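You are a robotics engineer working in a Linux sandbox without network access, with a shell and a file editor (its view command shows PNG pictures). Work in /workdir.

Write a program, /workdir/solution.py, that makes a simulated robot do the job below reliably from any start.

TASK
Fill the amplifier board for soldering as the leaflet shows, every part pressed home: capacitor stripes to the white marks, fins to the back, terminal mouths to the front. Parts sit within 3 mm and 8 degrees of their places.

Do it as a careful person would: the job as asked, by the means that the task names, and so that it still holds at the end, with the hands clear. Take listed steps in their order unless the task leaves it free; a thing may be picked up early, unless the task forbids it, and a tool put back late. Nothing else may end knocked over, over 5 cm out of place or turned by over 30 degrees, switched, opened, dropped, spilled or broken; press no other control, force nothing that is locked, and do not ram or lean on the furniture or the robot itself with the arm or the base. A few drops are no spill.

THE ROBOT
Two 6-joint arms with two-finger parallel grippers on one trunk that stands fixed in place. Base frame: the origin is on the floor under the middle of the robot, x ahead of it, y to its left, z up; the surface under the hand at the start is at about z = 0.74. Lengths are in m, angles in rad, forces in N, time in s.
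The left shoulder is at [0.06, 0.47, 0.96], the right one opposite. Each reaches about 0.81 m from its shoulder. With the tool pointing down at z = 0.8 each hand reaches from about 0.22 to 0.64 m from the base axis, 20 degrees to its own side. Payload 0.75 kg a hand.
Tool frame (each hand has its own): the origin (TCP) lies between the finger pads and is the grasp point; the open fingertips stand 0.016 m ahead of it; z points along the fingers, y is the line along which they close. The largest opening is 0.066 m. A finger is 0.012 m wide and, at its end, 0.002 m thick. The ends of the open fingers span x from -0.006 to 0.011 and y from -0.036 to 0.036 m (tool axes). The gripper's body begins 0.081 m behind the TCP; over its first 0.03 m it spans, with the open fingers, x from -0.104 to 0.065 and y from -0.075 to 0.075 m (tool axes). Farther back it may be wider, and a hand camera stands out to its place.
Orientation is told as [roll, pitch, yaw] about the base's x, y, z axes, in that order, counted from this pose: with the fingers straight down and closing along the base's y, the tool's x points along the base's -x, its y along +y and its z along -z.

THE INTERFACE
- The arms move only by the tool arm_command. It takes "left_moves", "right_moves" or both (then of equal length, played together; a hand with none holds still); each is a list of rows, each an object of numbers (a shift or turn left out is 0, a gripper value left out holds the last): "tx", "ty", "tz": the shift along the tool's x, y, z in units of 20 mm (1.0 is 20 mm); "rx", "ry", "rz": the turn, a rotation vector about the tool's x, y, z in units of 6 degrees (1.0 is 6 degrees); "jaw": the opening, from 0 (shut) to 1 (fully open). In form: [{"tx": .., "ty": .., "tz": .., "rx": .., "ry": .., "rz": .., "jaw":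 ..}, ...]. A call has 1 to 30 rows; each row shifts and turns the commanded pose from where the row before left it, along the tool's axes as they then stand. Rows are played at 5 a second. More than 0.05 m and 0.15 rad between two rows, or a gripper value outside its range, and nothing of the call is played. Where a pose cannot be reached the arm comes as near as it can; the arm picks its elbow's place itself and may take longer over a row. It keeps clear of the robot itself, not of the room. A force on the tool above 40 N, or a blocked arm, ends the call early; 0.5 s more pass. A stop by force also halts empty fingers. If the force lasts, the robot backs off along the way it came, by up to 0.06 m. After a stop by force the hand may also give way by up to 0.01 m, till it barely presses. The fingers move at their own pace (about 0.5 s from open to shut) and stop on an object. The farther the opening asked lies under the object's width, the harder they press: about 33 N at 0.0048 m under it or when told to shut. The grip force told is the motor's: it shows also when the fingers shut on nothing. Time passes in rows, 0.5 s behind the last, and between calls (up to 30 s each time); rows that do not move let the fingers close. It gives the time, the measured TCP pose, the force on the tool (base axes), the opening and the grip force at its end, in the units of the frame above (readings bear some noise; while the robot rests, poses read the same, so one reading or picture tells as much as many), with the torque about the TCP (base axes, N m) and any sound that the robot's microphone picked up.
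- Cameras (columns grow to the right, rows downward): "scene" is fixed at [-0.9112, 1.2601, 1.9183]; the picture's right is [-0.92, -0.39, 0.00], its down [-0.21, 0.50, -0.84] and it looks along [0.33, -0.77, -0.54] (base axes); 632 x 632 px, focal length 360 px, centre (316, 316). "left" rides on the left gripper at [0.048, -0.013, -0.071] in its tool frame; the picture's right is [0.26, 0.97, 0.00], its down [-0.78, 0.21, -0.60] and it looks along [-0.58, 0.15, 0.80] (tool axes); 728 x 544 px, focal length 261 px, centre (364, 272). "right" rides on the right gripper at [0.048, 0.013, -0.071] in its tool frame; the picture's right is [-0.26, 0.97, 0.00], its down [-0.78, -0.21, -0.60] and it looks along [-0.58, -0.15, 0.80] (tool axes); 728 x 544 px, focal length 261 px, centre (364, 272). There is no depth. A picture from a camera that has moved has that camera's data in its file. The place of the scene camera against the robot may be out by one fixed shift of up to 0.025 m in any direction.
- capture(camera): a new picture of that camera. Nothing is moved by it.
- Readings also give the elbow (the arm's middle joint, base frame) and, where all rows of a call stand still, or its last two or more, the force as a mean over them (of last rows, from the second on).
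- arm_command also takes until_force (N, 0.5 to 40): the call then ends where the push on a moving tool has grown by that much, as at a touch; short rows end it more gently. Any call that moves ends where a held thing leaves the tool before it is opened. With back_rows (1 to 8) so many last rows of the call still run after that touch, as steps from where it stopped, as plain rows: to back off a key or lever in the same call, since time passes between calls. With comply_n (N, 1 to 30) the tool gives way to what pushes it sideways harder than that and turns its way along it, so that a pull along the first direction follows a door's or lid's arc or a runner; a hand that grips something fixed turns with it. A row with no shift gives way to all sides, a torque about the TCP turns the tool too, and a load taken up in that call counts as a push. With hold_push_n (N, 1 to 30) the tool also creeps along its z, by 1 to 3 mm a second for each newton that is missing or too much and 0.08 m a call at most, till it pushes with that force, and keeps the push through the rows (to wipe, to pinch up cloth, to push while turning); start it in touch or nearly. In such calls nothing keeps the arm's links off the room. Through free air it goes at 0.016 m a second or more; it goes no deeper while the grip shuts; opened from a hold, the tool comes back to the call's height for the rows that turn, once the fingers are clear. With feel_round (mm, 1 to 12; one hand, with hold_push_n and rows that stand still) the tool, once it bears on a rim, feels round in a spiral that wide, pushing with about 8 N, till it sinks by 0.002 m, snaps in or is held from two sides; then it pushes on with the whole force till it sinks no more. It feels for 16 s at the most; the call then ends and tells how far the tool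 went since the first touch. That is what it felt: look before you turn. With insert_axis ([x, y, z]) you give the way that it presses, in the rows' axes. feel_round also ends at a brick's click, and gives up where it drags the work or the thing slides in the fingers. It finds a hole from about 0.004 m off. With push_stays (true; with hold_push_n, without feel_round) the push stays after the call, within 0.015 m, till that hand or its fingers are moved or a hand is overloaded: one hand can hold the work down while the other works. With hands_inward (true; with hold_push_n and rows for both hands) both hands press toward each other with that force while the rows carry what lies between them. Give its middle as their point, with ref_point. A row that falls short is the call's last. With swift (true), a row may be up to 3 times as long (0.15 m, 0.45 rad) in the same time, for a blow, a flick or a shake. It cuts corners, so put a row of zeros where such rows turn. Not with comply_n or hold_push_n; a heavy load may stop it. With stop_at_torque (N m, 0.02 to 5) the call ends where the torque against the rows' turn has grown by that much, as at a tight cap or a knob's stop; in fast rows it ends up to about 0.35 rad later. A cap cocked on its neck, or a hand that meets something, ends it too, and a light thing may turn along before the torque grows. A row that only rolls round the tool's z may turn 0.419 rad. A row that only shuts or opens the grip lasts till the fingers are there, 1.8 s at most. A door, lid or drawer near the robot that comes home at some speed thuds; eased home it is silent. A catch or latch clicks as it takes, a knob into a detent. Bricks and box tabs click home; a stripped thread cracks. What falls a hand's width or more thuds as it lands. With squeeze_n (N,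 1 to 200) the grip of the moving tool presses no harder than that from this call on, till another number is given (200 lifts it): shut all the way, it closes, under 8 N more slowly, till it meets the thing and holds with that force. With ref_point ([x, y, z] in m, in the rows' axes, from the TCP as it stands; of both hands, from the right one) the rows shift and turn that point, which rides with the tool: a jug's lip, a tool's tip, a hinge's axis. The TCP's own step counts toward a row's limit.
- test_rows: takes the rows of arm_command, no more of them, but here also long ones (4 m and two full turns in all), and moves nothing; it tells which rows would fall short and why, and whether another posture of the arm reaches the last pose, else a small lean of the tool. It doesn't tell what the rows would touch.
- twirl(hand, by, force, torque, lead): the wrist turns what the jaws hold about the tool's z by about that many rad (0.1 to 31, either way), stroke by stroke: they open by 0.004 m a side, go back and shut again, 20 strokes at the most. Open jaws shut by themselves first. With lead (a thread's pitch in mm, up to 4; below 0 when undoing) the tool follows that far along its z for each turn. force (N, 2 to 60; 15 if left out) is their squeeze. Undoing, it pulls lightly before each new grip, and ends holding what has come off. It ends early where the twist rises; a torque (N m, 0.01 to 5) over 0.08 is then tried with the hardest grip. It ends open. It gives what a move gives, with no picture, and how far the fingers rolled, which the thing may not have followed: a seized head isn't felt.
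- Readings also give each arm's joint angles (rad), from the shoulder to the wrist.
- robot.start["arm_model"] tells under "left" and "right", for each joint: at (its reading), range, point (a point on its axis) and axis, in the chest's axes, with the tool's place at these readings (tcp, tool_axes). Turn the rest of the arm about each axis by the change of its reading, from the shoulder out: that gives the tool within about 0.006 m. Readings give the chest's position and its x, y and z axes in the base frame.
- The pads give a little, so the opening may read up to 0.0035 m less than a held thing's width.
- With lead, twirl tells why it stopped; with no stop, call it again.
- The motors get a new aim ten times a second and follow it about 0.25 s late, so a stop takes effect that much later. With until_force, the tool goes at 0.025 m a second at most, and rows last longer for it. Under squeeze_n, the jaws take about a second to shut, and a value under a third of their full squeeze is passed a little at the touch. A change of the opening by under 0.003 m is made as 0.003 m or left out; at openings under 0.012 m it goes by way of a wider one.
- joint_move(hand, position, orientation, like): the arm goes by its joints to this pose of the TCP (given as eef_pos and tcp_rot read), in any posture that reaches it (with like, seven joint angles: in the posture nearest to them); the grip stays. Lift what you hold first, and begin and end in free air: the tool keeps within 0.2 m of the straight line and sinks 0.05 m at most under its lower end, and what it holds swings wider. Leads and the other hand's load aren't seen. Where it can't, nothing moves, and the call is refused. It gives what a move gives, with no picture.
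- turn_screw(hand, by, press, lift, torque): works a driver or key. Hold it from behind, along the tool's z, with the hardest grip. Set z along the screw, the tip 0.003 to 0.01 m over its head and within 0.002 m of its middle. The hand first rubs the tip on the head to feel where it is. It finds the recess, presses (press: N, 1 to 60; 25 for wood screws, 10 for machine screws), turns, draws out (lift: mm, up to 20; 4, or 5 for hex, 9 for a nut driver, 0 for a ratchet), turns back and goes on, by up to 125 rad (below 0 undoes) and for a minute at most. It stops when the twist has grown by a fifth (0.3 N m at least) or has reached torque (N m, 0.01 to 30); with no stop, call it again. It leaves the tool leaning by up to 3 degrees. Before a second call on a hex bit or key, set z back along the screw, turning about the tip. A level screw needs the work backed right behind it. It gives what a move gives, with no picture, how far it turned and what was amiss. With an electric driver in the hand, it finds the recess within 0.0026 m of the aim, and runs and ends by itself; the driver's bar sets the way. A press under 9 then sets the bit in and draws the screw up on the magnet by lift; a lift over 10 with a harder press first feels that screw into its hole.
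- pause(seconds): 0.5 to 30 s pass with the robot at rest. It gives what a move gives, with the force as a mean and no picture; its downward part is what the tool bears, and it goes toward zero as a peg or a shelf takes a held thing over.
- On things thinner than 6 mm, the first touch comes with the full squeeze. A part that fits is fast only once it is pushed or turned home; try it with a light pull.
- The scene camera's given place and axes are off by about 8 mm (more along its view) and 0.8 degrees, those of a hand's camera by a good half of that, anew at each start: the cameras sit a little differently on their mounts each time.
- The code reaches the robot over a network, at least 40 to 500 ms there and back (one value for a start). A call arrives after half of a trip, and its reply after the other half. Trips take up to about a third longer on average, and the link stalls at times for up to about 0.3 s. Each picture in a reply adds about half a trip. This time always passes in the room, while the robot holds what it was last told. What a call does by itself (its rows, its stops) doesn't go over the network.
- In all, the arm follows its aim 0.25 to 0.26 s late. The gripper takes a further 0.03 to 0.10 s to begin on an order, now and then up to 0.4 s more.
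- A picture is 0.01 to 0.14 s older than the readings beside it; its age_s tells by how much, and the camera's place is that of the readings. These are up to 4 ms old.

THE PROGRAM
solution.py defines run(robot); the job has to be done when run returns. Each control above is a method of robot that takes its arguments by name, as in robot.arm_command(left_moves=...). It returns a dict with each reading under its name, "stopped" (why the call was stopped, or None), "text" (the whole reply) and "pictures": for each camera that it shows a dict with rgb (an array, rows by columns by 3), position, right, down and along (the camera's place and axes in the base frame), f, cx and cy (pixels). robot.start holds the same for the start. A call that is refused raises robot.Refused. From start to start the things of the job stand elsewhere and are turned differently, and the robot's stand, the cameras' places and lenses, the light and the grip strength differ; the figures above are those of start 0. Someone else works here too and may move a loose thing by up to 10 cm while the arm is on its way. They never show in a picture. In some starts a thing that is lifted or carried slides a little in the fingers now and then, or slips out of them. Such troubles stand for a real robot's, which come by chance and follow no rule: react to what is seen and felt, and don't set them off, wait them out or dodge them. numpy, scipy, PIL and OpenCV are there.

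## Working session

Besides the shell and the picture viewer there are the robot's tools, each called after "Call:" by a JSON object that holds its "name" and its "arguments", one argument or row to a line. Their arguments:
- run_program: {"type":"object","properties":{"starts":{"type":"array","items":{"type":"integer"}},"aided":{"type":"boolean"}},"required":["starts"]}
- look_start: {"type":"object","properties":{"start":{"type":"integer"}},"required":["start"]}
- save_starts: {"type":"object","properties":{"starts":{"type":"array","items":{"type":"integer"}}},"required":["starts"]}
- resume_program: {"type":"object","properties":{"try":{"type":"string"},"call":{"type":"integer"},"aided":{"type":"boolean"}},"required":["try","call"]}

Start 0 reads:
t: 0.0
left_eef_pos: [0.3045, 0.7387, 1.0621]
left_tcp_rot: [-0.019, 0.019, 0.002]
left_ft_force: [-1.1, 0.8, 0.3]
left_moment: [-0.02, -0.02, -0.06]
left_finger_gap: 0.066
left_finger_force: 0.1
left_joint angles: [-0.831, 0.031, 0.0, 1.527, -0.002, 1.611, -0.831]
left_elbow: [0.1061, 0.5209, 1.2582]
right_eef_pos: [0.271, -0.1004, 1.0665]
right_tcp_rot: [-0.019, 0.012, 0.007]
right_ft_force: [-0.5, 0.2, -0.6]
right_moment: [0.0, 0.02, 0.0]
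right_finger_gap: 0.066
right_finger_force: 0.0
right_joint angles: [1.051, 0.248, 0.0, 1.222, 0.002, 1.695, 1.044]
right_elbow: [0.126, -0.3561, 1.236]
chest position: [0.0, -0.0002, 0.9599]
chest axes: [[1.0, 0.0004, 0.0], [-0.0004, 1.0, 0.0], [0.0, 0.0, 1.0]]
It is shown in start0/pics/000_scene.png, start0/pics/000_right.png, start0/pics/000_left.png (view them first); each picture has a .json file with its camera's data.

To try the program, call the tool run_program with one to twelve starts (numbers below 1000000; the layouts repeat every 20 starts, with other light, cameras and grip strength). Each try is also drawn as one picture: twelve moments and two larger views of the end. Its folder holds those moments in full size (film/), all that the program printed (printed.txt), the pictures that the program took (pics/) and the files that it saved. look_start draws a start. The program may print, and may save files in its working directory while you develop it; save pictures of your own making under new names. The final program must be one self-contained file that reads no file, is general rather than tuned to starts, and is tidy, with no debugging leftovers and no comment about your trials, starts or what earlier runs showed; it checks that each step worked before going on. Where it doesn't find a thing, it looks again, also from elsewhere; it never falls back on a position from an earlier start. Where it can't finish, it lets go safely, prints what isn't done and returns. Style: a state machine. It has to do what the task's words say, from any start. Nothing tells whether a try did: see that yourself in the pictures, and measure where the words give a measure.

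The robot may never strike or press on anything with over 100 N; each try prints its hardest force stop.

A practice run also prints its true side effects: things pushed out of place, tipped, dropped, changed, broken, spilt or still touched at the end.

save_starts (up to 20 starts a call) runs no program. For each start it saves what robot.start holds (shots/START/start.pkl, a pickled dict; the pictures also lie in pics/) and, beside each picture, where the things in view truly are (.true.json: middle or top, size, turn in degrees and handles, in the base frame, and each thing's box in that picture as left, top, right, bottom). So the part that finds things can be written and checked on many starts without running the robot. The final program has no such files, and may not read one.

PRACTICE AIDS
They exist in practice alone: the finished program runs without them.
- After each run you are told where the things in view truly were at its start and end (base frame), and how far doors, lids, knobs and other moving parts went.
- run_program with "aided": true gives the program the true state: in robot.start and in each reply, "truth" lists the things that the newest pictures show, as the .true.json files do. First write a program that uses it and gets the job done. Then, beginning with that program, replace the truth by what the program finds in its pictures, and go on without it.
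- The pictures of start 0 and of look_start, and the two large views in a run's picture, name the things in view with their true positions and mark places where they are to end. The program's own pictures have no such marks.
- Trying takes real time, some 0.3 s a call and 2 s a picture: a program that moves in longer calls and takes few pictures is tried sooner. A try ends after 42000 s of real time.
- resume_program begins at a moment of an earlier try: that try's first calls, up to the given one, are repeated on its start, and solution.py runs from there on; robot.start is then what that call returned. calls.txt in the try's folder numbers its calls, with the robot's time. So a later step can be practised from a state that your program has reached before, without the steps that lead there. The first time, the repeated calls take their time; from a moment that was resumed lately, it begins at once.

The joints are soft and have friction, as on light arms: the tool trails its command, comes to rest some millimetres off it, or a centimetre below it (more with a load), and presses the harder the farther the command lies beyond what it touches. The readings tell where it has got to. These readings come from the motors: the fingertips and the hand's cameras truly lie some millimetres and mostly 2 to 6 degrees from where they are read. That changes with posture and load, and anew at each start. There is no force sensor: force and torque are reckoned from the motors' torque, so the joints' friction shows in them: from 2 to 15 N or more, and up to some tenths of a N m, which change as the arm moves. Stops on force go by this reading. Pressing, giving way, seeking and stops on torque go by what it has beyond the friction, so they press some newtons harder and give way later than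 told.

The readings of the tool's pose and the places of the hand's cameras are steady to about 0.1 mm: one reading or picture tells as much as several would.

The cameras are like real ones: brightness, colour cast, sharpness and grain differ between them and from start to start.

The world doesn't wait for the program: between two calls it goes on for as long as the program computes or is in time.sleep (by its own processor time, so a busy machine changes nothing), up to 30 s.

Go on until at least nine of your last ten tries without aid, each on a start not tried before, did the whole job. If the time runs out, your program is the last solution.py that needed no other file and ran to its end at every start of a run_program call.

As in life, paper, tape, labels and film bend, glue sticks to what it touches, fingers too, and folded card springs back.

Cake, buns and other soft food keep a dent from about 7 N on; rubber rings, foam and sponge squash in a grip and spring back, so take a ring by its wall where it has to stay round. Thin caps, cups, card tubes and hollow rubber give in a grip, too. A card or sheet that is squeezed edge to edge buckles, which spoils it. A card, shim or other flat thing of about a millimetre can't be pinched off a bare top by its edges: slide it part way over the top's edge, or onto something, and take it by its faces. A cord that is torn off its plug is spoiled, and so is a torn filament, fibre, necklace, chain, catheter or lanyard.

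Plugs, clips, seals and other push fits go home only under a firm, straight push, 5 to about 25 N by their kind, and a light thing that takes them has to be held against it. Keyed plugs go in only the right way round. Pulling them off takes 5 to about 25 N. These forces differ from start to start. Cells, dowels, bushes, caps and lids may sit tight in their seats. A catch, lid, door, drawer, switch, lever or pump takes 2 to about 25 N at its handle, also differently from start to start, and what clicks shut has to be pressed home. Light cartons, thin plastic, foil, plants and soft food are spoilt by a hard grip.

```bash
cd /workdir; ls -laR . | head -50; cat start0/pics/*.json; nproc; free -g; python3 -c "import cv2, scipy, numpy; print(cv2.__version__, scipy.__version__, numpy.__version__)"
```

```text
.:
total 16
drwxr-xr-x  4 agent agent 4096 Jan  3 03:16 .
drwxr-xr-x 22 root  root  4096 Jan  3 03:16 ..
drwxr-xr-x  2 agent agent 4096 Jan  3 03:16 pics
drwxr-xr-x  3 agent agent 4096 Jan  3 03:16 start0

./pics:
total 8
drwxr-xr-x 2 agent agent 4096 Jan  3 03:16 .
drwxr-xr-x 4 agent agent 4096 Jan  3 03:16 ..

./start0:
total 12
drwxr-xr-x 3 agent agent 4096 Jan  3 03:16 .
drwxr-xr-x 4 agent agent 4096 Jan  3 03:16 ..
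drwxr-xr-x 2 agent agent 4096 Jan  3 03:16 pics

./start0/pics:
total 1824
drwxr-xr-x 2 agent agent   4096 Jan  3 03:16 .
drwxr-xr-x 3 agent agent   4096 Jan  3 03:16 ..
-rw-r--r-- 1 agent agent    196 Jan  1  1970 000_left.json
-rw-r--r-- 1 agent agent 617823 Jan  1  1970 000_left.png
-rw-r--r-- 1 agent agent    201 Jan  1  1970 000_right.json
-rw-r--r-- 1 agent agent 598667 Jan  1  1970 000_right.png
-rw-r--r-- 1 agent agent    199 Jan  1  1970 000_scene.json
-rw-r--r-- 1 agent agent 623491 Jan  1  1970 000_scene.png
{"position": [0.2584, 0.728, 1.134], "right": [-0.2579, 0.9661, -0.0137], "down": [0.7869, 0.2183, 0.5772], "along": [0.5607, 0.138, -0.8164], "f": 260.8, "cx": 364.0, "cy": 272.0, "age_s": 0.113}{"position": [0.2242, -0.0882, 1.1384], "right": [0.2499, 0.9681, -0.0219], "down": [0.7843, -0.1892, 0.5908], "along": [0.5678, -0.1648, -0.8065], "f": 260.8, "cx": 364.0, "cy": 272.0, "age_s": 0.108}{"position": [-0.9112, 1.2601, 1.9183], "right": [-0.9207, -0.3902, 0.0], "down": [-0.2108, 0.4975, -0.8415], "along": [0.3283, -0.7748, -0.5403], "f": 360.0, "cx": 316.0, "cy": 316.0, "age_s": 0.12}2
               total        used        free      shared  buff/cache   available
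Mem:               3           0           3           0           0           3
Swap:              0           0           0
4.12.0 1.16.1 2.3.5
```

View /workdir/start0/pics/000_scene.png

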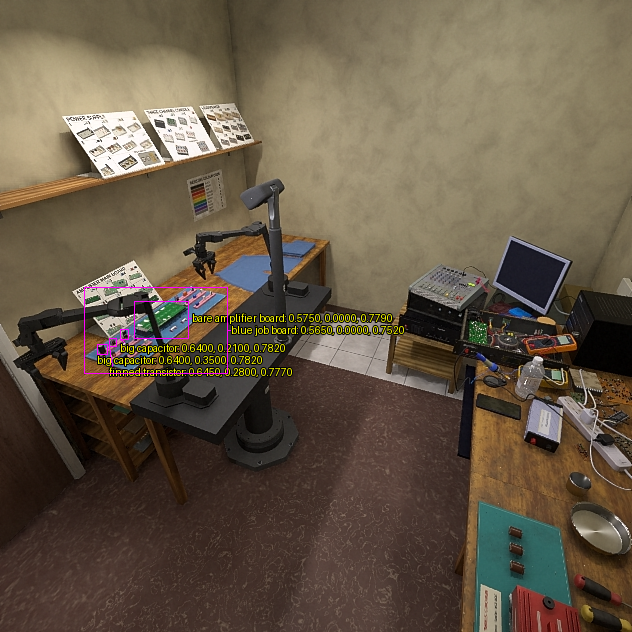

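View /workdir/start0/pics/000_right.png

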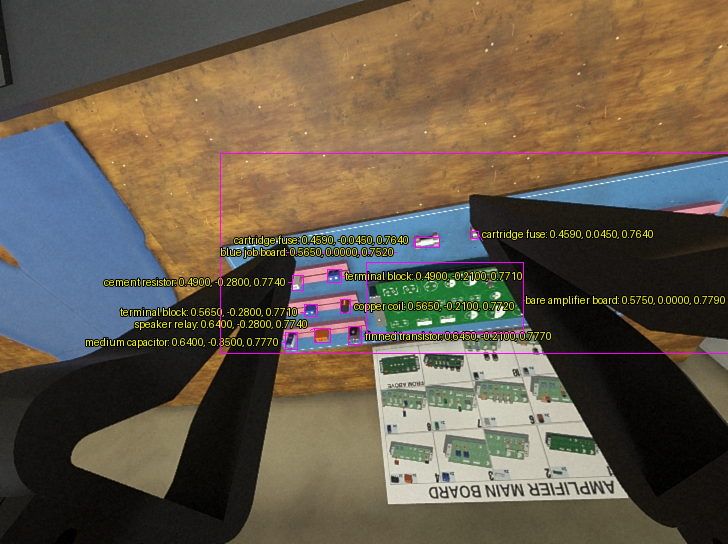

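View /workdir/start0/pics/000_left.png

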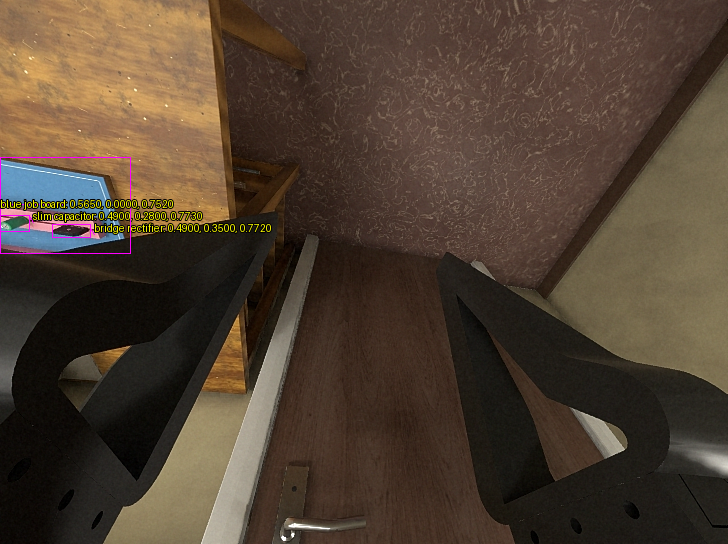

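Call:
{"name": "save_starts", "arguments": {
  "starts": [0,1,2,3,4,5,6,7,8,9,10,11,12,13,14,15,16,17,18,19]
}}

```text
shots/0: start.pkl, pics/000_scene.true.json, pics/000_right.true.json, pics/000_left.true.json
shots/1: start.pkl, pics/000_scene.true.json, pics/000_right.true.json, pics/000_left.true.json
shots/2: start.pkl, pics/000_scene.true.json, pics/000_right.true.json, pics/000_left.true.json
shots/3: start.pkl, pics/000_scene.true.json, pics/000_right.true.json, pics/000_left.true.json
shots/4: start.pkl, pics/000_scene.true.json, pics/000_right.true.json, pics/000_left.true.json
shots/5: start.pkl, pics/000_scene.true.json, pics/000_right.true.json, pics/000_left.true.json
shots/6: start.pkl, pics/000_scene.true.json, pics/000_right.true.json, pics/000_left.true.json
shots/7: start.pkl, pics/000_scene.true.json, pics/000_right.true.json, pics/000_left.true.json
shots/8: start.pkl, pics/000_scene.true.json, pics/000_right.true.json, pics/000_left.true.json
shots/9: start.pkl, pics/000_scene.true.json, pics/000_right.true.json, pics/000_left.true.json
shots/10: start.pkl, pics/000_scene.true.json, pics/000_right.true.json, pics/000_left.true.json
shots/11: start.pkl, pics/000_scene.true.json, pics/000_right.true.json, pics/000_left.true.json
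shots/12: start.pkl, pics/000_scene.true.json, pics/000_right.true.json, pics/000_left.true.json
shots/13: start.pkl, pics/000_scene.true.json, pics/000_right.true.json, pics/000_left.true.json
shots/14: start.pkl, pics/000_scene.true.json, pics/000_right.true.json, pics/000_left.true.json
shots/15: start.pkl, pics/000_scene.true.json, pics/000_right.true.json, pics/000_left.true.json
shots/16: start.pkl, pics/000_scene.true.json, pics/000_right.true.json, pics/000_left.true.json
shots/17: start.pkl, pics/000_scene.true.json, pics/000_right.true.json, pics/000_left.true.json
shots/18: start.pkl, pics/000_scene.true.json, pics/000_right.true.json, pics/000_left.true.json
shots/19: start.pkl, pics/000_scene.true.json, pics/000_right.true.json, pics/000_left.true.json
```

Call:
{"name": "look_start", "arguments": {
  "start": 1
}}

```text
t: 0.0
left_eef_pos: [0.3042, 0.7389, 1.0406]
left_tcp_rot: [-0.017, 0.021, 0.004]
left_ft_force: [-0.8, 0.1, 0.2]
left_moment: [-0.01, 0.02, 0.01]
left_finger_gap: 0.0661
left_finger_force: 0.1
left_joint angles: [-0.831, 0.033, 0.0, 1.597, -0.003, 1.539, -0.829]
left_elbow: [0.107, 0.521, 1.2581]
right_eef_pos: [0.3327, -0.1175, 1.0474]
right_tcp_rot: [-0.019, 0.014, 0.004]
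right_ft_force: [0.1, 0.9, 0.4]
right_moment: [0.0, -0.01, -0.03]
right_finger_gap: 0.0661
right_finger_force: 0.1
right_joint angles: [0.911, 0.319, 0.0, 1.18, 0.0, 1.665, 0.908]
right_elbow: [0.152, -0.351, 1.2261]
chest position: [0.0, 0.0001, 0.9599]
chest axes: [[1.0, 0.0, 0.0], [0.0, 1.0, 0.0], [0.0, 0.0, 1.0]]
pictures: runs/002_start1/pics/000_scene.png, runs/002_start1/pics/000_right.png, runs/002_start1/pics/000_left.png
```

```bash
cd /workdir; ls shots/0 shots/0/pics; cat shots/0/pics/*.true.json; python3 -c "
import pickle
s=pickle.load(open('shots/0/start.pkl','rb'))
for k,v in s.items():
    if k=='pictures':
        for c,p in v.items(): print(c,{a:(b if a!='rgb' else b.shape) for a,b in p.items()})
    else: print(k,repr(v))
"
```

```text
shots/0:
pics
start.pkl

shots/0/pics:
000_left.json
000_left.png
000_left.true.json
000_right.json
000_right.png
000_right.true.json
000_scene.json
000_scene.png
000_scene.true.json
{"time_s": 0.0, "things": [{"name": "big capacitor", "centre": [0.64, 0.21, 0.782], "size": [0.03, 0.03, 0.049], "yaw": -90.0, "tilt": 0, "foot_top_z": [0.758, 0.807]}, {"name": "big capacitor", "centre": [0.64, 0.35, 0.782], "size": [0.03, 0.03, 0.049], "yaw": 90.0, "tilt": 0, "foot_top_z": [0.758, 0.807]}, {"name": "medium capacitor", "centre": [0.64, -0.35, 0.777], "size": [0.018, 0.018, 0.039], "yaw": -90.0, "tilt": 0, "foot_top_z": [0.758, 0.797]}, {"name": "slim capacitor", "centre": [0.49, 0.28, 0.773], "size": [0.013, 0.013, 0.031], "yaw": 90.0, "tilt": 0, "foot_top_z": [0.758, 0.789], "box": [0, 215, 29, 231]}, {"name": "cement resistor", "centre": [0.49, -0.28, 0.774], "size": [0.014, 0.01, 0.033], "yaw": -90.0, "tilt": 0, "foot_top_z": [0.758, 0.791]}, {"name": "copper coil", "centre": [0.565, -0.21, 0.772], "size": [0.018, 0.018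, 0.028], "yaw": -90.0, "tilt": 0, "foot_top_z": [0.758, 0.786]}, {"name": "finned transistor", "centre": [0.645, 0.28, 0.777], "size": [0.024, 0.016, 0.039], "yaw": -90.0, "tilt": 0, "foot_top_z": [0.758, 0.797]}, {"name": "finned transistor", "centre": [0.645, -0.21, 0.777], "size": [0.024, 0.016, 0.039], "yaw": -90.0, "tilt": 0, "foot_top_z": [0.758, 0.797]}, {"name": "speaker relay", "centre": [0.64, -0.28, 0.774], "size": [0.029, 0.013, 0.032], "yaw": 90.0, "tilt": 0, "foot_top_z": [0.758, 0.79]}, {"name": "bridge rectifier", "centre": [0.49, 0.35, 0.772], "size": [0.03, 0.006, 0.028], "yaw": -90.0, "tilt": 0, "foot_top_z": [0.758, 0.786], "box": [52, 224, 90, 237]}, {"name": "terminal block", "centre": [0.49, -0.21, 0.771], "size": [0.02, 0.013, 0.026], "yaw": -90.0, "tilt": 0, "foot_top_z": [0.758, 0.784]}, {"name": "terminal block", "centre": [0.565, -0.28, 0.771], "size": [0.02, 0.013, 0.026], "yaw": 90.0, "tilt": 0, "foot_top_z": [0.758, 0.784]}, {"name": "cartridge fuse", "centre": [0.459, 0.045, 0.764], "size": [0.038, 0.01, 0.01], "yaw": -90.0, "tilt": 11, "foot_top_z": [0.758, 0.77]}, {"name": "cartridge fuse", "centre": [0.459, -0.045, 0.764], "size": [0.038, 0.01, 0.01], "yaw": -90.0, "tilt": 11, "foot_top_z": [0.758, 0.77]}, {"name": "bare amplifier board", "centre": [0.575, 0.0, 0.779], "size": [0.32, 0.13, 0.055], "yaw": -90.0, "tilt": 0, "foot_top_z": [0.752, 0.806]}, {"name": "blue job board", "centre": [0.565, 0.0, 0.752], "size": [0.8, 0.31, 0.025], "yaw": -90.0, "tilt": 0, "foot_top_z": [0.74, 0.765], "box": [0, 157, 130, 253]}]}{"time_s": 0.0, "things": [{"name": "big capacitor", "centre": [0.64, 0.21, 0.782], "size": [0.03, 0.03, 0.049], "yaw": -90.0, "tilt": 0, "foot_top_z": [0.758, 0.807]}, {"name": "big capacitor", "centre": [0.64, 0.35, 0.782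], "size": [0.03, 0.03, 0.049], "yaw": 90.0, "tilt": 0, "foot_top_z": [0.758, 0.807]}, {"name": "medium capacitor", "centre": [0.64, -0.35, 0.777], "size": [0.018, 0.018, 0.039], "yaw": -90.0, "tilt": 0, "foot_top_z": [0.758, 0.797], "box": [285, 332, 297, 349]}, {"name": "slim capacitor", "centre": [0.49, 0.28, 0.773], "size": [0.013, 0.013, 0.031], "yaw": 90.0, "tilt": 0, "foot_top_z": [0.758, 0.789]}, {"name": "cement resistor", "centre": [0.49, -0.28, 0.774], "size": [0.014, 0.01, 0.033], "yaw": -90.0, "tilt": 0, "foot_top_z": [0.758, 0.791], "box": [292, 275, 303, 290]}, {"name": "copper coil", "centre": [0.565, -0.21, 0.772], "size": [0.018, 0.018, 0.028], "yaw": -90.0, "tilt": 0, "foot_top_z": [0.758, 0.786], "box": [340, 299, 350, 313]}, {"name": "finned transistor", "centre": [0.645, 0.28, 0.777], "size": [0.024, 0.016, 0.039], "yaw": -90.0, "tilt": 0, "foot_top_z": [0.758, 0.797]}, {"name": "finned transistor", "centre": [0.645, -0.21, 0.777], "size": [0.024, 0.016, 0.039], "yaw": -90.0, "tilt": 0, "foot_top_z": [0.758, 0.797], "box": [348, 326, 361, 344]}, {"name": "speaker relay", "centre": [0.64, -0.28, 0.774], "size": [0.029, 0.013, 0.032], "yaw": 90.0, "tilt": 0, "foot_top_z": [0.758, 0.79], "box": [314, 328, 330, 342]}, {"name": "bridge rectifier", "centre": [0.49, 0.35, 0.772], "size": [0.03, 0.006, 0.028], "yaw": -90.0, "tilt": 0, "foot_top_z": [0.758, 0.786]}, {"name": "terminal block", "centre": [0.49, -0.21, 0.771], "size": [0.02, 0.013, 0.026], "yaw": -90.0, "tilt": 0, "foot_top_z": [0.758, 0.784], "box": [327, 269, 341, 282]}, {"name": "terminal block", "centre": [0.565, -0.28, 0.771], "size": [0.02, 0.013, 0.026], "yaw": 90.0, "tilt": 0, "foot_top_z": [0.758, 0.784], "box": [304, 304, 317, 316]}, {"name": "cartridge fuse", "centre": [0.459, 0.045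, 0.764], "size": [0.038, 0.01, 0.01], "yaw": -90.0, "tilt": 11, "foot_top_z": [0.758, 0.77], "box": [471, 231, 478, 238]}, {"name": "cartridge fuse", "centre": [0.459, -0.045, 0.764], "size": [0.038, 0.01, 0.01], "yaw": -90.0, "tilt": 11, "foot_top_z": [0.758, 0.77], "box": [415, 237, 439, 247]}, {"name": "bare amplifier board", "centre": [0.575, 0.0, 0.779], "size": [0.32, 0.13, 0.055], "yaw": -90.0, "tilt": 0, "foot_top_z": [0.752, 0.806], "box": [366, 262, 523, 333]}, {"name": "blue job board", "centre": [0.565, 0.0, 0.752], "size": [0.8, 0.31, 0.025], "yaw": -90.0, "tilt": 0, "foot_top_z": [0.74, 0.765], "box": [220, 153, 728, 353]}]}{"time_s": 0.0, "things": [{"name": "big capacitor", "centre": [0.64, 0.21, 0.782], "size": [0.03, 0.03, 0.049], "yaw": -90.0, "tilt": 0, "foot_top_z": [0.758, 0.807], "box": [120, 329, 128, 339]}, {"name": "big capacitor", "centre": [0.64, 0.35, 0.782], "size": [0.03, 0.03, 0.049], "yaw": 90.0, "tilt": 0, "foot_top_z": [0.758, 0.807], "box": [97, 344, 107, 354]}, {"name": "medium capacitor", "centre": [0.64, -0.35, 0.777], "size": [0.018, 0.018, 0.039], "yaw": -90.0, "tilt": 0, "foot_top_z": [0.758, 0.797]}, {"name": "slim capacitor", "centre": [0.49, 0.28, 0.773], "size": [0.013, 0.013, 0.031], "yaw": 90.0, "tilt": 0, "foot_top_z": [0.758, 0.789]}, {"name": "cement resistor", "centre": [0.49, -0.28, 0.774], "size": [0.014, 0.01, 0.033], "yaw": -90.0, "tilt": 0, "foot_top_z": [0.758, 0.791]}, {"name": "copper coil", "centre": [0.565, -0.21, 0.772], "size": [0.018, 0.018, 0.028], "yaw": -90.0, "tilt": 0, "foot_top_z": [0.758, 0.786]}, {"name": "finned transistor", "centre": [0.645, 0.28, 0.777], "size": [0.024, 0.016, 0.039], "yaw": -90.0, "tilt": 0, "foot_top_z": [0.758, 0.797], "box": [109, 338, 116, 346]}, {"name": "finned transistor",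 "centre": [0.645, -0.21, 0.777], "size": [0.024, 0.016, 0.039], "yaw": -90.0, "tilt": 0, "foot_top_z": [0.758, 0.797]}, {"name": "speaker relay", "centre": [0.64, -0.28, 0.774], "size": [0.029, 0.013, 0.032], "yaw": 90.0, "tilt": 0, "foot_top_z": [0.758, 0.79]}, {"name": "bridge rectifier", "centre": [0.49, 0.35, 0.772], "size": [0.03, 0.006, 0.028], "yaw": -90.0, "tilt": 0, "foot_top_z": [0.758, 0.786]}, {"name": "terminal block", "centre": [0.49, -0.21, 0.771], "size": [0.02, 0.013, 0.026], "yaw": -90.0, "tilt": 0, "foot_top_z": [0.758, 0.784]}, {"name": "terminal block", "centre": [0.565, -0.28, 0.771], "size": [0.02, 0.013, 0.026], "yaw": 90.0, "tilt": 0, "foot_top_z": [0.758, 0.784]}, {"name": "cartridge fuse", "centre": [0.459, 0.045, 0.764], "size": [0.038, 0.01, 0.01], "yaw": -90.0, "tilt": 11, "foot_top_z": [0.758, 0.77]}, {"name": "cartridge fuse", "centre": [0.459, -0.045, 0.764], "size": [0.038, 0.01, 0.01], "yaw": -90.0, "tilt": 11, "foot_top_z": [0.758, 0.77]}, {"name": "bare amplifier board", "centre": [0.575, 0.0, 0.779], "size": [0.32, 0.13, 0.055], "yaw": -90.0, "tilt": 0, "foot_top_z": [0.752, 0.806], "box": [134, 301, 188, 338]}, {"name": "blue job board", "centre": [0.565, 0.0, 0.752], "size": [0.8, 0.31, 0.025], "yaw": -90.0, "tilt": 0, "foot_top_z": [0.74, 0.765], "box": [84, 287, 227, 373]}]}stopped None
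text 't: 0.0\nleft_eef_pos: [0.3045, 0.7387, 1.0621]\nleft_tcp_rot: [-0.019, 0.019, 0.002]\nleft_ft_force: [-1.1, 0.8, 0.3]\nleft_moment: [-0.02, -0.02, -0.06]\nleft_finger_gap: 0.066\nleft_finger_force: 0.1\nleft_joint angles: [-0.831, 0.031, 0.0, 1.527, -0.002, 1.611, -0.831]\nleft_elbow: [0.1061, 0.5209, 1.2582]\nright_eef_pos: [0.271, -0.1004, 1.0665]\nright_tcp_rot: [-0.019, 0.012, 0.007]\nright_ft_force: [-0.5, 0.2, -0.6]\nright_moment: [0.0, 0.02, 0.0]\nright_finger_gap: 0.066\nright_finger_force: 0.0\nright_joint angles: [1.051, 0.248, 0.0, 1.222, 0.002, 1.695, 1.044]\nright_elbow: [0.126, -0.3561, 1.236]\nchest position: [0.0, -0.0002, 0.9599]\nchest axes: [[1.0, 0.0004, 0.0], [-0.0004, 1.0, 0.0], [0.0, 0.0, 1.0]]'
t 0.0
left_eef_pos [0.3045, 0.7387, 1.0621]
left_tcp_rot [-0.019, 0.019, 0.002]
left_ft_force [-1.1, 0.8, 0.3]
left_moment [-0.02, -0.02, -0.06]
left_finger_gap 0.066
left_finger_force 0.1
left_joint angles [-0.831, 0.031, 0.0, 1.527, -0.002, 1.611, -0.831]
left_elbow [0.1061, 0.5209, 1.2582]
right_eef_pos [0.271, -0.1004, 1.0665]
right_tcp_rot [-0.019, 0.012, 0.007]
right_ft_force [-0.5, 0.2, -0.6]
right_moment [0.0, 0.02, 0.0]
right_finger_gap 0.066
right_finger_force 0.0
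right_joint angles [1.051, 0.248, 0.0, 1.222, 0.002, 1.695, 1.044]
right_elbow [0.126, -0.3561, 1.236]
chest position [0.0, -0.0002, 0.9599]
chest axes [[1.0, 0.0004, 0.0], [-0.0004, 1.0, 0.0], [0.0, 0.0, 1.0]]
scene {'position': array([-0.9112,  1.2601,  1.9183]), 'right': array([-0.9207, -0.3902,  0.    ]), 'down': array([-0.2108,  0.4975, -0.8415]), 'along': array([ 0.3283, -0.7748, -0.5403]), 'f': 360.0, 'cx': 316.0, 'cy': 316.0, 'age_s': 0.12, 'rgb': (632, 632, 3)}
right {'position': array([ 0.2242, -0.0882,  1.1384]), 'right': array([ 0.2499,  0.9681, -0.0219]), 'down': array([ 0.7843, -0.1892,  0.5908]), 'along': array([ 0.5678, -0.1648, -0.8065]), 'f': 260.8, 'cx': 364.0, 'cy': 272.0, 'age_s': 0.108, 'rgb': (544, 728, 3)}
left {'position': array([0.2584, 0.728 , 1.134 ]), 'right': array([-0.2579,  0.9661, -0.0137]), 'down': array([0.7869, 0.2183, 0.5772]), 'along': array([ 0.5607,  0.138 , -0.8164]), 'f': 260.8, 'cx': 364.0, 'cy': 272.0, 'age_s': 0.113, 'rgb': (544, 728, 3)}
arm_model {'left': {'at': [-0.83113, 0.03159, 0.0, 1.52646, -0.00209, 1.61181, -0.83025], 'range': [[-3.05433, 3.05433], [-1.81514, 1.22173], [0.0, 0.0], [0.03491, 3.10669], [-3.05433, 3.05433], [-1.8326, 2.19911], [-3.05433, 3.05433]], 'point': [[0.06, 0.47, -0.0481], [0.06, 0.47, 0.0], [0.06, 0.47, 0.0], [0.1065, 0.521, 0.298], [0.2413, 0.6687, 0.3005], [0.3087, 0.7426, 0.3018], [0.3066, 0.7405, 0.1971]], 'axis': [[0.0, 0.0, -1.0], [-0.7387, 0.674, 0.0], [0.0, 0.0, 0.0], [-0.7387, 0.674, 0.0], [-0.674, -0.7387, -0.0127], [-0.7387, 0.674, 0.002], [0.0205, 0.0195, 0.9996]], 'slides': [False, False, False, False, False, False, False], 'tcp': [0.3047, 0.7387, 0.1021], 'tool_axes': [[-0.9998, -0.0016, 0.0198], [-0.002, 0.9998, -0.0194], [-0.0197, -0.0195, -0.9996]]}, 'right': {'at': [1.05051, 0.24871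, 0.0, 1.22138, 0.00209, 1.69506, 1.04406], 'range': [[-3.05433, 3.05433], [-1.81514, 1.22173], [0.0, 0.0], [0.03491, 3.10669], [-3.05433, 3.05433], [-1.8326, 2.19911], [-3.05433, 3.05433]], 'point': [[0.06, -0.47, -0.048], [0.06, -0.47, 0.0], [0.06, -0.47, 0.0], [0.1254, -0.3559, 0.2761], [0.2243, -0.1832, 0.2962], [0.2738, -0.0969, 0.3063], [0.2724, -0.0989, 0.2016]], 'axis': [[0.0, 0.0, 1.0], [-0.8677, 0.4971, 0.0], [0.0, 0.0, 0.0], [-0.8677, 0.4971, 0.0], [0.4946, 0.8633, 0.1005], [-0.8678, 0.4969, 0.002], [-0.0135, -0.0194, -0.9997]], 'slides': [False, False, False, False, False, False, False], 'tcp': [0.2712, -0.1007, 0.1066], 'tool_axes': [[-0.9999, -0.0058, 0.0128], [-0.0061, 0.9998, -0.0193], [-0.0127, -0.0194, -0.9997]]}}
```

View /workdir/runs/002_start1/pics/000_right.png

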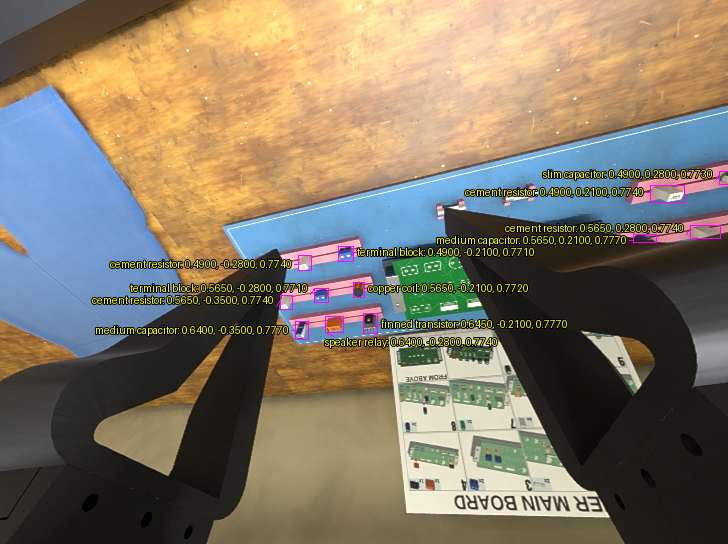

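```bash
cd /workdir; python3 -c "
import json,pickle
for s in range(20):
    d={}
    for c in ['scene','left','right']:
        for t in json.load(open(f'shots/{s}/pics/000_{c}.true.json'))['things']:
            d[(t['name'],tuple(t['centre']))]=t
    st=pickle.load(open(f'shots/{s}/start.pkl','rb'))
    print('START',s,st['left_eef_pos'],st['right_eef_pos'],st['chest position'],st['chest axes'][0], st['left']['f'],st['right']['f'],st['scene']['position'])
    for k,t in sorted(d.items()):
        print('   ',t['name'],t['centre'],t['size'],t['yaw'],t['tilt'],t['foot_top_z'], [x for x in t if x not in ('name','centre','size','yaw','tilt','foot_top_z','box')])
" > /tmp/all.txt; grep START /tmp/all.txt; sed -n 1,110p /tmp/all.txt
```

```text
Traceback (most recent call last):
  File "<string>", line 9, in <module>
    print('START',s,st['left_eef_pos'],st['right_eef_pos'],st['chest position'],st['chest axes'][0], st['left']['f'],st['right']['f'],st['scene']['position'])
                                                                                                     ~~^^^^^^^^
KeyError: 'left'
```

```bash
cd /workdir; python3 -c "
import json,pickle
for s in range(20):
    d={}
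    for c in ['scene','left','right']:
        for t in json.load(open(f'shots/{s}/pics/000_{c}.true.json'))['things']:
            d[(t['name'],tuple(t['centre']))]=t
    st=pickle.load(open(f'shots/{s}/start.pkl','rb'))
    P=st['pictures']
    print('START',s,st['left_eef_pos'],st['right_eef_pos'],st['chest position'],st['chest axes'][0], P['left']['f'],P['right']['f'],P['scene']['position'])
    for k,t in sorted(d.items()):
        print('   ',t['name'],t['centre'],t['size'],t['yaw'],t['tilt'],t['foot_top_z'], [x for x in t if x not in ('name','centre','size','yaw','tilt','foot_top_z','box')])
" > /tmp/all.txt; grep START /tmp/all.txt; sed -n 1,110p /tmp/all.txt
```

```text
START 0 [0.3045, 0.7387, 1.0621] [0.271, -0.1004, 1.0665] [0.0, -0.0002, 0.9599] [1.0, 0.0004, 0.0] 260.8 260.8 [-0.9112  1.2601  1.9183]
START 1 [0.3042, 0.7389, 1.0406] [0.3327, -0.1175, 1.0474] [0.0, 0.0001, 0.9599] [1.0, 0.0, 0.0] 260.8 260.8 [-1.2695  1.4069  2.0925]
START 2 [0.3209, 0.1495, 1.0345] [0.3341, -0.1097, 0.9734] [-0.0001, -0.0001, 0.96] [1.0, 0.0004, 0.0] 260.8 260.8 [-0.9372 -0.9708  2.1872]
START 3 [0.3235, 0.1436, 1.039] [0.3247, -0.1403, 1.0567] [0.0, 0.0001, 0.96] [1.0, 0.0, 0.0] 260.8 260.8 [-0.9269 -1.1179  2.0785]
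START 4 [0.2971, 0.1934, 1.1037] [0.3376, -0.0981, 1.0191] [0.0, 0.0001, 0.9599] [1.0, 0.0, 0.0] 260.8 260.8 [0.0515 1.1082 1.813 ]
START 5 [0.325, 0.1376, 1.0444] [0.2794, -0.0708, 1.0481] [0.0, -0.0002, 0.96] [1.0, 0.0, 0.0] 260.8 260.8 [-0.1457 -1.44    1.8548]
START 6 [0.3063, 0.1777, 1.0628] [0.3363, -0.1039, 1.0158] [-0.0, 0.0, 0.9599] [1.0, 0.0004, 0.0] 260.8 260.8 [-1.2599  0.8537  1.8011]
START 7 [0.3034, 0.1839, 1.1019] [0.3418, -0.0822, 1.0187] [-0.0, 0.0001, 0.96] [1.0, 0.0, 0.0] 260.8 260.8 [-0.1689 -1.353   1.9745]
START 8 [0.3605, 0.2123, 1.0364] [0.3394, -0.0915, 0.9731] [-0.0, -0.0002, 0.96] [1.0, 0.0, 0.0] 260.8 260.8 [0.0538 0.968  2.0059]
START 9 [0.3689, 0.1955, 1.0056] [0.3424, -0.0799, 0.9723] [0.0001, 0.0001, 0.9601] [1.0, 0.0, 0.0] 260.8 260.8 [-0.9313 -1.3366  1.8483]
START 10 [0.383, 0.1663, 0.9733] [0.3896, -0.1468, 0.9734] [0.0, -0.0, 0.96] [1.0, 0.0, 0.0] 260.8 260.8 [-0.6941 -1.2206  2.0815]
START 11 [0.3572, 0.217, 1.0183] [0.3934, -0.1355, 0.973] [-0.0, -0.0, 0.9601] [1.0, 0.0, 0.0] 260.8 260.8 [-0.808  -1.0928  2.152 ]
START 12 [0.3191, 0.1544, 1.0521] [0.3829, -0.164, 0.9734] [0.0001, -0.0, 0.96] [1.0, 0.0004, 0.0] 260.8 260.8 [-0.4689  0.8076  2.2075]
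START 13 [0.3753, 0.1834, 1.0095] [0.3414, -0.0824, 0.9723] [-0.0, 0.0001, 0.96] [1.0, 0.0, 0.0] 260.8 260.8 [-1.1782 -1.2827  2.3044]
START 14 [0.3676, 0.1976, 1.0216] [0.3362, -0.1048, 0.9732] [-0.0001, 0.0001, 0.9601] [1.0, 0.0004, 0.0] 260.8 260.8 [-0.8889 -1.0472  2.1588]
START 15 [0.3196, 0.1511, 1.0201] [0.3426, -0.0798, 0.9984] [0.0, -0.0001, 0.9601] [1.0, 0.0, 0.0] 260.8 260.8 [-0.8525  1.1457  1.7208]
START 16 [0.3514, 0.2268, 1.0694] [0.2778, -0.0765, 1.0554] [-0.0001, 0.0, 0.9601] [1.0, 0.0004, 0.0] 260.8 260.8 [-0.2437  0.7961  2.2049]
START 17 [0.3808, 0.171, 0.9739] [0.3425, -0.0817, 1.0242] [-0.0001, 0.0001, 0.9601] [1.0, 0.0, 0.0] 260.8 260.8 [-1.0903  1.3099  1.9988]
START 18 [0.3209, 0.1496, 1.0388] [0.387, -0.1536, 0.9737] [-0.0, 0.0001, 0.96] [1.0, 0.0004, 0.0] 260.8 260.8 [-0.6069 -1.241   2.0779]
START 19 [0.3093, 0.1736, 1.0889] [0.3403, -0.0902, 1.0158] [-0.0002, 0.0001, 0.9599] [1.0, 0.0, 0.0] 260.8 260.8 [-0.5086  0.8511  2.1669]
START 0 [0.3045, 0.7387, 1.0621] [0.271, -0.1004, 1.0665] [0.0, -0.0002, 0.9599] [1.0, 0.0004, 0.0] 260.8 260.8 [-0.9112  1.2601  1.9183]
    bare amplifier board [0.575, 0.0, 0.779] [0.32, 0.13, 0.055] -90.0 0 [0.752, 0.806] []
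    big capacitor [0.64, 0.21, 0.782] [0.03, 0.03, 0.049] -90.0 0 [0.758, 0.807] []
    big capacitor [0.64, 0.35, 0.782] [0.03, 0.03, 0.049] 90.0 0 [0.758, 0.807] []
    blue job board [0.565, 0.0, 0.752] [0.8, 0.31, 0.025] -90.0 0 [0.74, 0.765] []
    bridge rectifier [0.49, 0.35, 0.772] [0.03, 0.006, 0.028] -90.0 0 [0.758, 0.786] []
    cartridge fuse [0.459, -0.045, 0.764] [0.038, 0.01, 0.01] -90.0 11 [0.758, 0.77] []
    cartridge fuse [0.459, 0.045, 0.764] [0.038, 0.01, 0.01] -90.0 11 [0.758, 0.77] []
    cement resistor [0.49, -0.28, 0.774] [0.014, 0.01, 0.033] -90.0 0 [0.758, 0.791] []
    copper coil [0.565, -0.21, 0.772] [0.018, 0.018, 0.028] -90.0 0 [0.758, 0.786] []
    finned transistor [0.645, -0.21, 0.777] [0.024, 0.016, 0.039] -90.0 0 [0.758, 0.797] []
    finned transistor [0.645, 0.28, 0.777] [0.024, 0.016, 0.039] -90.0 0 [0.758, 0.797] []
    medium capacitor [0.64, -0.35, 0.777] [0.018, 0.018, 0.039] -90.0 0 [0.758, 0.797] []
    slim capacitor [0.49, 0.28, 0.773] [0.013, 0.013, 0.031] 90.0 0 [0.758, 0.789] []
    speaker relay [0.64, -0.28, 0.774] [0.029, 0.013, 0.032] 90.0 0 [0.758, 0.79] []
    terminal block [0.49, -0.21, 0.771] [0.02, 0.013, 0.026] -90.0 0 [0.758, 0.784] []
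    terminal block [0.565, -0.28, 0.771] [0.02, 0.013, 0.026] 90.0 0 [0.758, 0.784] []
START 1 [0.3042, 0.7389, 1.0406] [0.3327, -0.1175, 1.0474] [0.0, 0.0001, 0.9599] [1.0, 0.0, 0.0] 260.8 260.8 [-1.2695  1.4069  2.0925]
    big capacitor [0.64, 0.21, 0.782] [0.03, 0.03, 0.049] -90.0 0 [0.758, 0.807] []
    big capacitor [0.64, 0.35, 0.782] [0.03, 0.03, 0.049] 90.0 0 [0.758, 0.807] []
    bridge rectifier [0.49, 0.35, 0.772] [0.03, 0.006, 0.028] -90.0 0 [0.758, 0.786] []
    cement resistor [0.49, -0.28, 0.774] [0.014, 0.01, 0.033] -90.0 0 [0.758, 0.791] []
    cement resistor [0.49, 0.21, 0.774] [0.014, 0.01, 0.033] -90.0 0 [0.758, 0.791] []
    cement resistor [0.565, -0.35, 0.774] [0.014, 0.01, 0.033] -90.0 0 [0.758, 0.791] []
    cement resistor [0.565, 0.28, 0.774] [0.014, 0.01, 0.033] -90.0 0 [0.758, 0.791] []
    copper coil [0.565, -0.21, 0.772] [0.018, 0.018, 0.028] -90.0 0 [0.758, 0.786] []
    finned transistor [0.645, -0.21, 0.777] [0.024, 0.016, 0.039] -90.0 0 [0.758, 0.797] []
    finned transistor [0.645, 0.28, 0.777] [0.024, 0.016, 0.039] -90.0 0 [0.758, 0.797] []
    medium capacitor [0.565, 0.21, 0.777] [0.018, 0.018, 0.039] -90.0 0 [0.758, 0.797] []
    medium capacitor [0.64, -0.35, 0.777] [0.018, 0.018, 0.039] -90.0 0 [0.758, 0.797] []
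    slim capacitor [0.49, 0.28, 0.773] [0.013, 0.013, 0.031] 90.0 0 [0.758, 0.789] []
    speaker relay [0.64, -0.28, 0.774] [0.029, 0.013, 0.032] 90.0 0 [0.758, 0.79] []
    terminal block [0.49, -0.21, 0.771] [0.02, 0.013, 0.026] -90.0 0 [0.758, 0.784] []
    terminal block [0.565, -0.28, 0.771] [0.02, 0.013, 0.026] 90.0 0 [0.758, 0.784] []
START 2 [0.3209, 0.1495, 1.0345] [0.3341, -0.1097, 0.9734] [-0.0001, -0.0001, 0.96] [1.0, 0.0004, 0.0] 260.8 260.8 [-0.9372 -0.9708  2.1872]
    big capacitor [0.64, 0.21, 0.782] [0.03, 0.03, 0.049] -90.0 0 [0.758, 0.807] []
    big capacitor [0.64, 0.35, 0.782] [0.03, 0.03, 0.049] 90.0 0 [0.758, 0.807] []
    bridge rectifier [0.49, 0.35, 0.772] [0.03, 0.006, 0.028] -90.0 0 [0.758, 0.786] []
    cartridge fuse [0.459, -0.045, 0.764] [0.038, 0.01, 0.01] -90.0 11 [0.758, 0.77] []
    cement resistor [0.49, 0.21, 0.774] [0.014, 0.01, 0.033] -90.0 0 [0.758, 0.791] []
    cement resistor [0.565, 0.28, 0.774] [0.014, 0.01, 0.033] -90.0 0 [0.758, 0.791] []
    copper coil [0.565, -0.21, 0.772] [0.018, 0.018, 0.028] -90.0 0 [0.758, 0.786] []
    copper coil [0.565, 0.35, 0.772] [0.018, 0.018, 0.028] -90.0 0 [0.758, 0.786] []
    finned transistor [0.645, -0.21, 0.777] [0.024, 0.016, 0.039] -90.0 0 [0.758, 0.797] []
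    finned transistor [0.645, 0.28, 0.777] [0.024, 0.016, 0.039] -90.0 0 [0.758, 0.797] []
    medium capacitor [0.565, 0.21, 0.777] [0.018, 0.018, 0.039] -90.0 0 [0.758, 0.797] []
    medium capacitor [0.64, -0.35, 0.777] [0.018, 0.018, 0.039] -90.0 0 [0.758, 0.797] []
    slim capacitor [0.49, 0.28, 0.773] [0.013, 0.013, 0.031] 90.0 0 [0.758, 0.789] []
    speaker relay [0.64, -0.28, 0.774] [0.029, 0.013, 0.032] 90.0 0 [0.758, 0.79] []
    terminal block [0.49, -0.21, 0.771] [0.02, 0.013, 0.026] -90.0 0 [0.758, 0.784] []
    terminal block [0.565, -0.28, 0.771] [0.02, 0.013, 0.026] 90.0 0 [0.758, 0.784] []
START 3 [0.3235, 0.1436, 1.039] [0.3247, -0.1403, 1.0567] [0.0, 0.0001, 0.96] [1.0, 0.0, 0.0] 260.8 260.8 [-0.9269 -1.1179  2.0785]
    big capacitor [0.64, 0.21, 0.782] [0.03, 0.03, 0.049] -90.0 0 [0.758, 0.807] []
    big capacitor [0.64, 0.35, 0.782] [0.03, 0.03, 0.049] 90.0 0 [0.758, 0.807] []
    bridge rectifier [0.49, 0.35, 0.772] [0.03, 0.006, 0.028] -90.0 0 [0.758, 0.786] []
    cement resistor [0.49, -0.28, 0.774] [0.014, 0.01, 0.033] -90.0 0 [0.758, 0.791] []
    cement resistor [0.49, 0.21, 0.774] [0.014, 0.01, 0.033] -90.0 0 [0.758, 0.791] []
    cement resistor [0.565, 0.28, 0.774] [0.014, 0.01, 0.033] -90.0 0 [0.758, 0.791] []
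    copper coil [0.565, -0.21, 0.772] [0.018, 0.018, 0.028] -90.0 0 [0.758, 0.786] []
    copper coil [0.565, 0.35, 0.772] [0.018, 0.018, 0.028] -90.0 0 [0.758, 0.786] []
    finned transistor [0.645, -0.21, 0.777] [0.024, 0.016, 0.039] -90.0 0 [0.758, 0.797] []
    finned transistor [0.645, 0.28, 0.777] [0.024, 0.016, 0.039] -90.0 0 [0.758, 0.797] []
    medium capacitor [0.565, 0.21, 0.777] [0.018, 0.018, 0.039] -90.0 0 [0.758, 0.797] []
    medium capacitor [0.64, -0.35, 0.777] [0.018, 0.018, 0.039] -90.0 0 [0.758, 0.797] []
    slim capacitor [0.49, 0.28, 0.773] [0.013, 0.013, 0.031] 90.0 0 [0.758, 0.789] []
    speaker relay [0.64, -0.28, 0.774] [0.029, 0.013, 0.032] 90.0 0 [0.758, 0.79] []
    terminal block [0.49, -0.21, 0.771] [0.02, 0.013, 0.026] -90.0 0 [0.758, 0.784] []
    terminal block [0.565, -0.28, 0.771] [0.02, 0.013, 0.026] 90.0 0 [0.758, 0.784] []
START 4 [0.2971, 0.1934, 1.1037] [0.3376, -0.0981, 1.0191] [0.0, 0.0001, 0.9599] [1.0, 0.0, 0.0] 260.8 260.8 [0.0515 1.1082 1.813 ]
    big capacitor [0.64, 0.21, 0.782] [0.03, 0.03, 0.049] -90.0 0 [0.758, 0.807] []
    big capacitor [0.64, 0.35, 0.782] [0.03, 0.03, 0.049] 90.0 0 [0.758, 0.807] []
    bridge rectifier [0.49, 0.35, 0.772] [0.03, 0.006, 0.028] -90.0 0 [0.758, 0.786] []
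    cement resistor [0.49, -0.28, 0.774] [0.014, 0.01, 0.033] -90.0 0 [0.758, 0.791] []
    cement resistor [0.49, 0.21, 0.774] [0.014, 0.01, 0.033] -90.0 0 [0.758, 0.791] []
    cement resistor [0.565, 0.28, 0.774] [0.014, 0.01, 0.033] -90.0 0 [0.758, 0.791] []
    copper coil [0.565, -0.21, 0.772] [0.018, 0.018, 0.028] -90.0 0 [0.758, 0.786] []
    copper coil [0.565, 0.35, 0.772] [0.018, 0.018, 0.028] -90.0 0 [0.758, 0.786] []
    finned transistor [0.645, -0.21, 0.777] [0.024, 0.016, 0.039] -90.0 0 [0.758, 0.797] []
    finned transistor [0.645, 0.28, 0.777] [0.024, 0.016, 0.039] -90.0 0 [0.758, 0.797] []
    medium capacitor [0.565, 0.21, 0.777] [0.018, 0.018, 0.039] -90.0 0 [0.758, 0.797] []
    medium capacitor [0.64, -0.35, 0.777] [0.018, 0.018, 0.039] -90.0 0 [0.758, 0.797] []
    slim capacitor [0.49, 0.28, 0.773] [0.013, 0.013, 0.031] 90.0 0 [0.758, 0.789] []
    speaker relay [0.64, -0.28, 0.774] [0.029, 0.013, 0.032] 90.0 0 [0.758, 0.79] []
    terminal block [0.49, -0.21, 0.771] [0.02, 0.013, 0.026] -90.0 0 [0.758, 0.784] []
    terminal block [0.565, -0.28, 0.771] [0.02, 0.013, 0.026] 90.0 0 [0.758, 0.784] []
START 5 [0.325, 0.1376, 1.0444] [0.2794, -0.0708, 1.0481] [0.0, -0.0002, 0.96] [1.0, 0.0, 0.0] 260.8 260.8 [-0.1457 -1.44    1.8548]
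    big capacitor [0.64, 0.21, 0.782] [0.03, 0.03, 0.049] -90.0 0 [0.758, 0.807] []
    big capacitor [0.64, 0.35, 0.782] [0.03, 0.03, 0.049] 90.0 0 [0.758, 0.807] []
    bridge rectifier [0.49, 0.35, 0.772] [0.03, 0.006, 0.028] -90.0 0 [0.758, 0.786] []
    cement resistor [0.49, -0.28, 0.774] [0.014, 0.01, 0.033] -90.0 0 [0.758, 0.791] []
    cement resistor [0.49, 0.21, 0.774] [0.014, 0.01, 0.033] -90.0 0 [0.758, 0.791] []
    cement resistor [0.565, 0.28, 0.774] [0.014, 0.01, 0.033] -90.0 0 [0.758, 0.791] []
    copper coil [0.565, -0.21, 0.772] [0.018, 0.018, 0.028] -90.0 0 [0.758, 0.786] []
    copper coil [0.565, 0.35, 0.772] [0.018, 0.018, 0.028] -90.0 0 [0.758, 0.786] []
    finned transistor [0.645, -0.21, 0.777] [0.024, 0.016, 0.039] -90.0 0 [0.758, 0.797] []
    finned transistor [0.645, 0.28, 0.777] [0.024, 0.016, 0.039] -90.0 0 [0.758, 0.797] []
    medium capacitor [0.565, 0.21, 0.777] [0.018, 0.018, 0.039] -90.0 0 [0.758, 0.797] []
    medium capacitor [0.64, -0.35, 0.777] [0.018, 0.018, 0.039] -90.0 0 [0.758, 0.797] []
    slim capacitor [0.49, 0.28, 0.773] [0.013, 0.013, 0.031] 90.0 0 [0.758, 0.789] []
    speaker relay [0.64, -0.28, 0.774] [0.029, 0.013, 0.032] 90.0 0 [0.758, 0.79] []
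    terminal block [0.49, -0.21, 0.771] [0.02, 0.013, 0.026] -90.0 0 [0.758, 0.784] []
    terminal block [0.565, -0.28, 0.771] [0.02, 0.013, 0.026] 90.0 0 [0.758, 0.784] []
START 6 [0.3063, 0.1777, 1.0628] [0.3363, -0.1039, 1.0158] [-0.0, 0.0, 0.9599] [1.0, 0.0004, 0.0] 260.8 260.8 [-1.2599  0.8537  1.8011]
    big capacitor [0.64, 0.21, 0.782] [0.03, 0.03, 0.049] -90.0 0 [0.758, 0.807] []
    big capacitor [0.64, 0.35, 0.782] [0.03, 0.03, 0.049] 90.0 0 [0.758, 0.807] []
    bridge rectifier [0.49, 0.35, 0.772] [0.03, 0.006, 0.028] -90.0 0 [0.758, 0.786] []
    cement resistor [0.49, -0.28, 0.774] [0.014, 0.01, 0.033] -90.0 0 [0.758, 0.791] []
    cement resistor [0.49, 0.21, 0.774] [0.014, 0.01, 0.033] -90.0 0 [0.758, 0.791] []
    cement resistor [0.565, 0.28, 0.774] [0.014, 0.01, 0.033] -90.0 0 [0.758, 0.791] []
    copper coil [0.565, -0.21, 0.772] [0.018, 0.018, 0.028] -90.0 0 [0.758, 0.786] []
```

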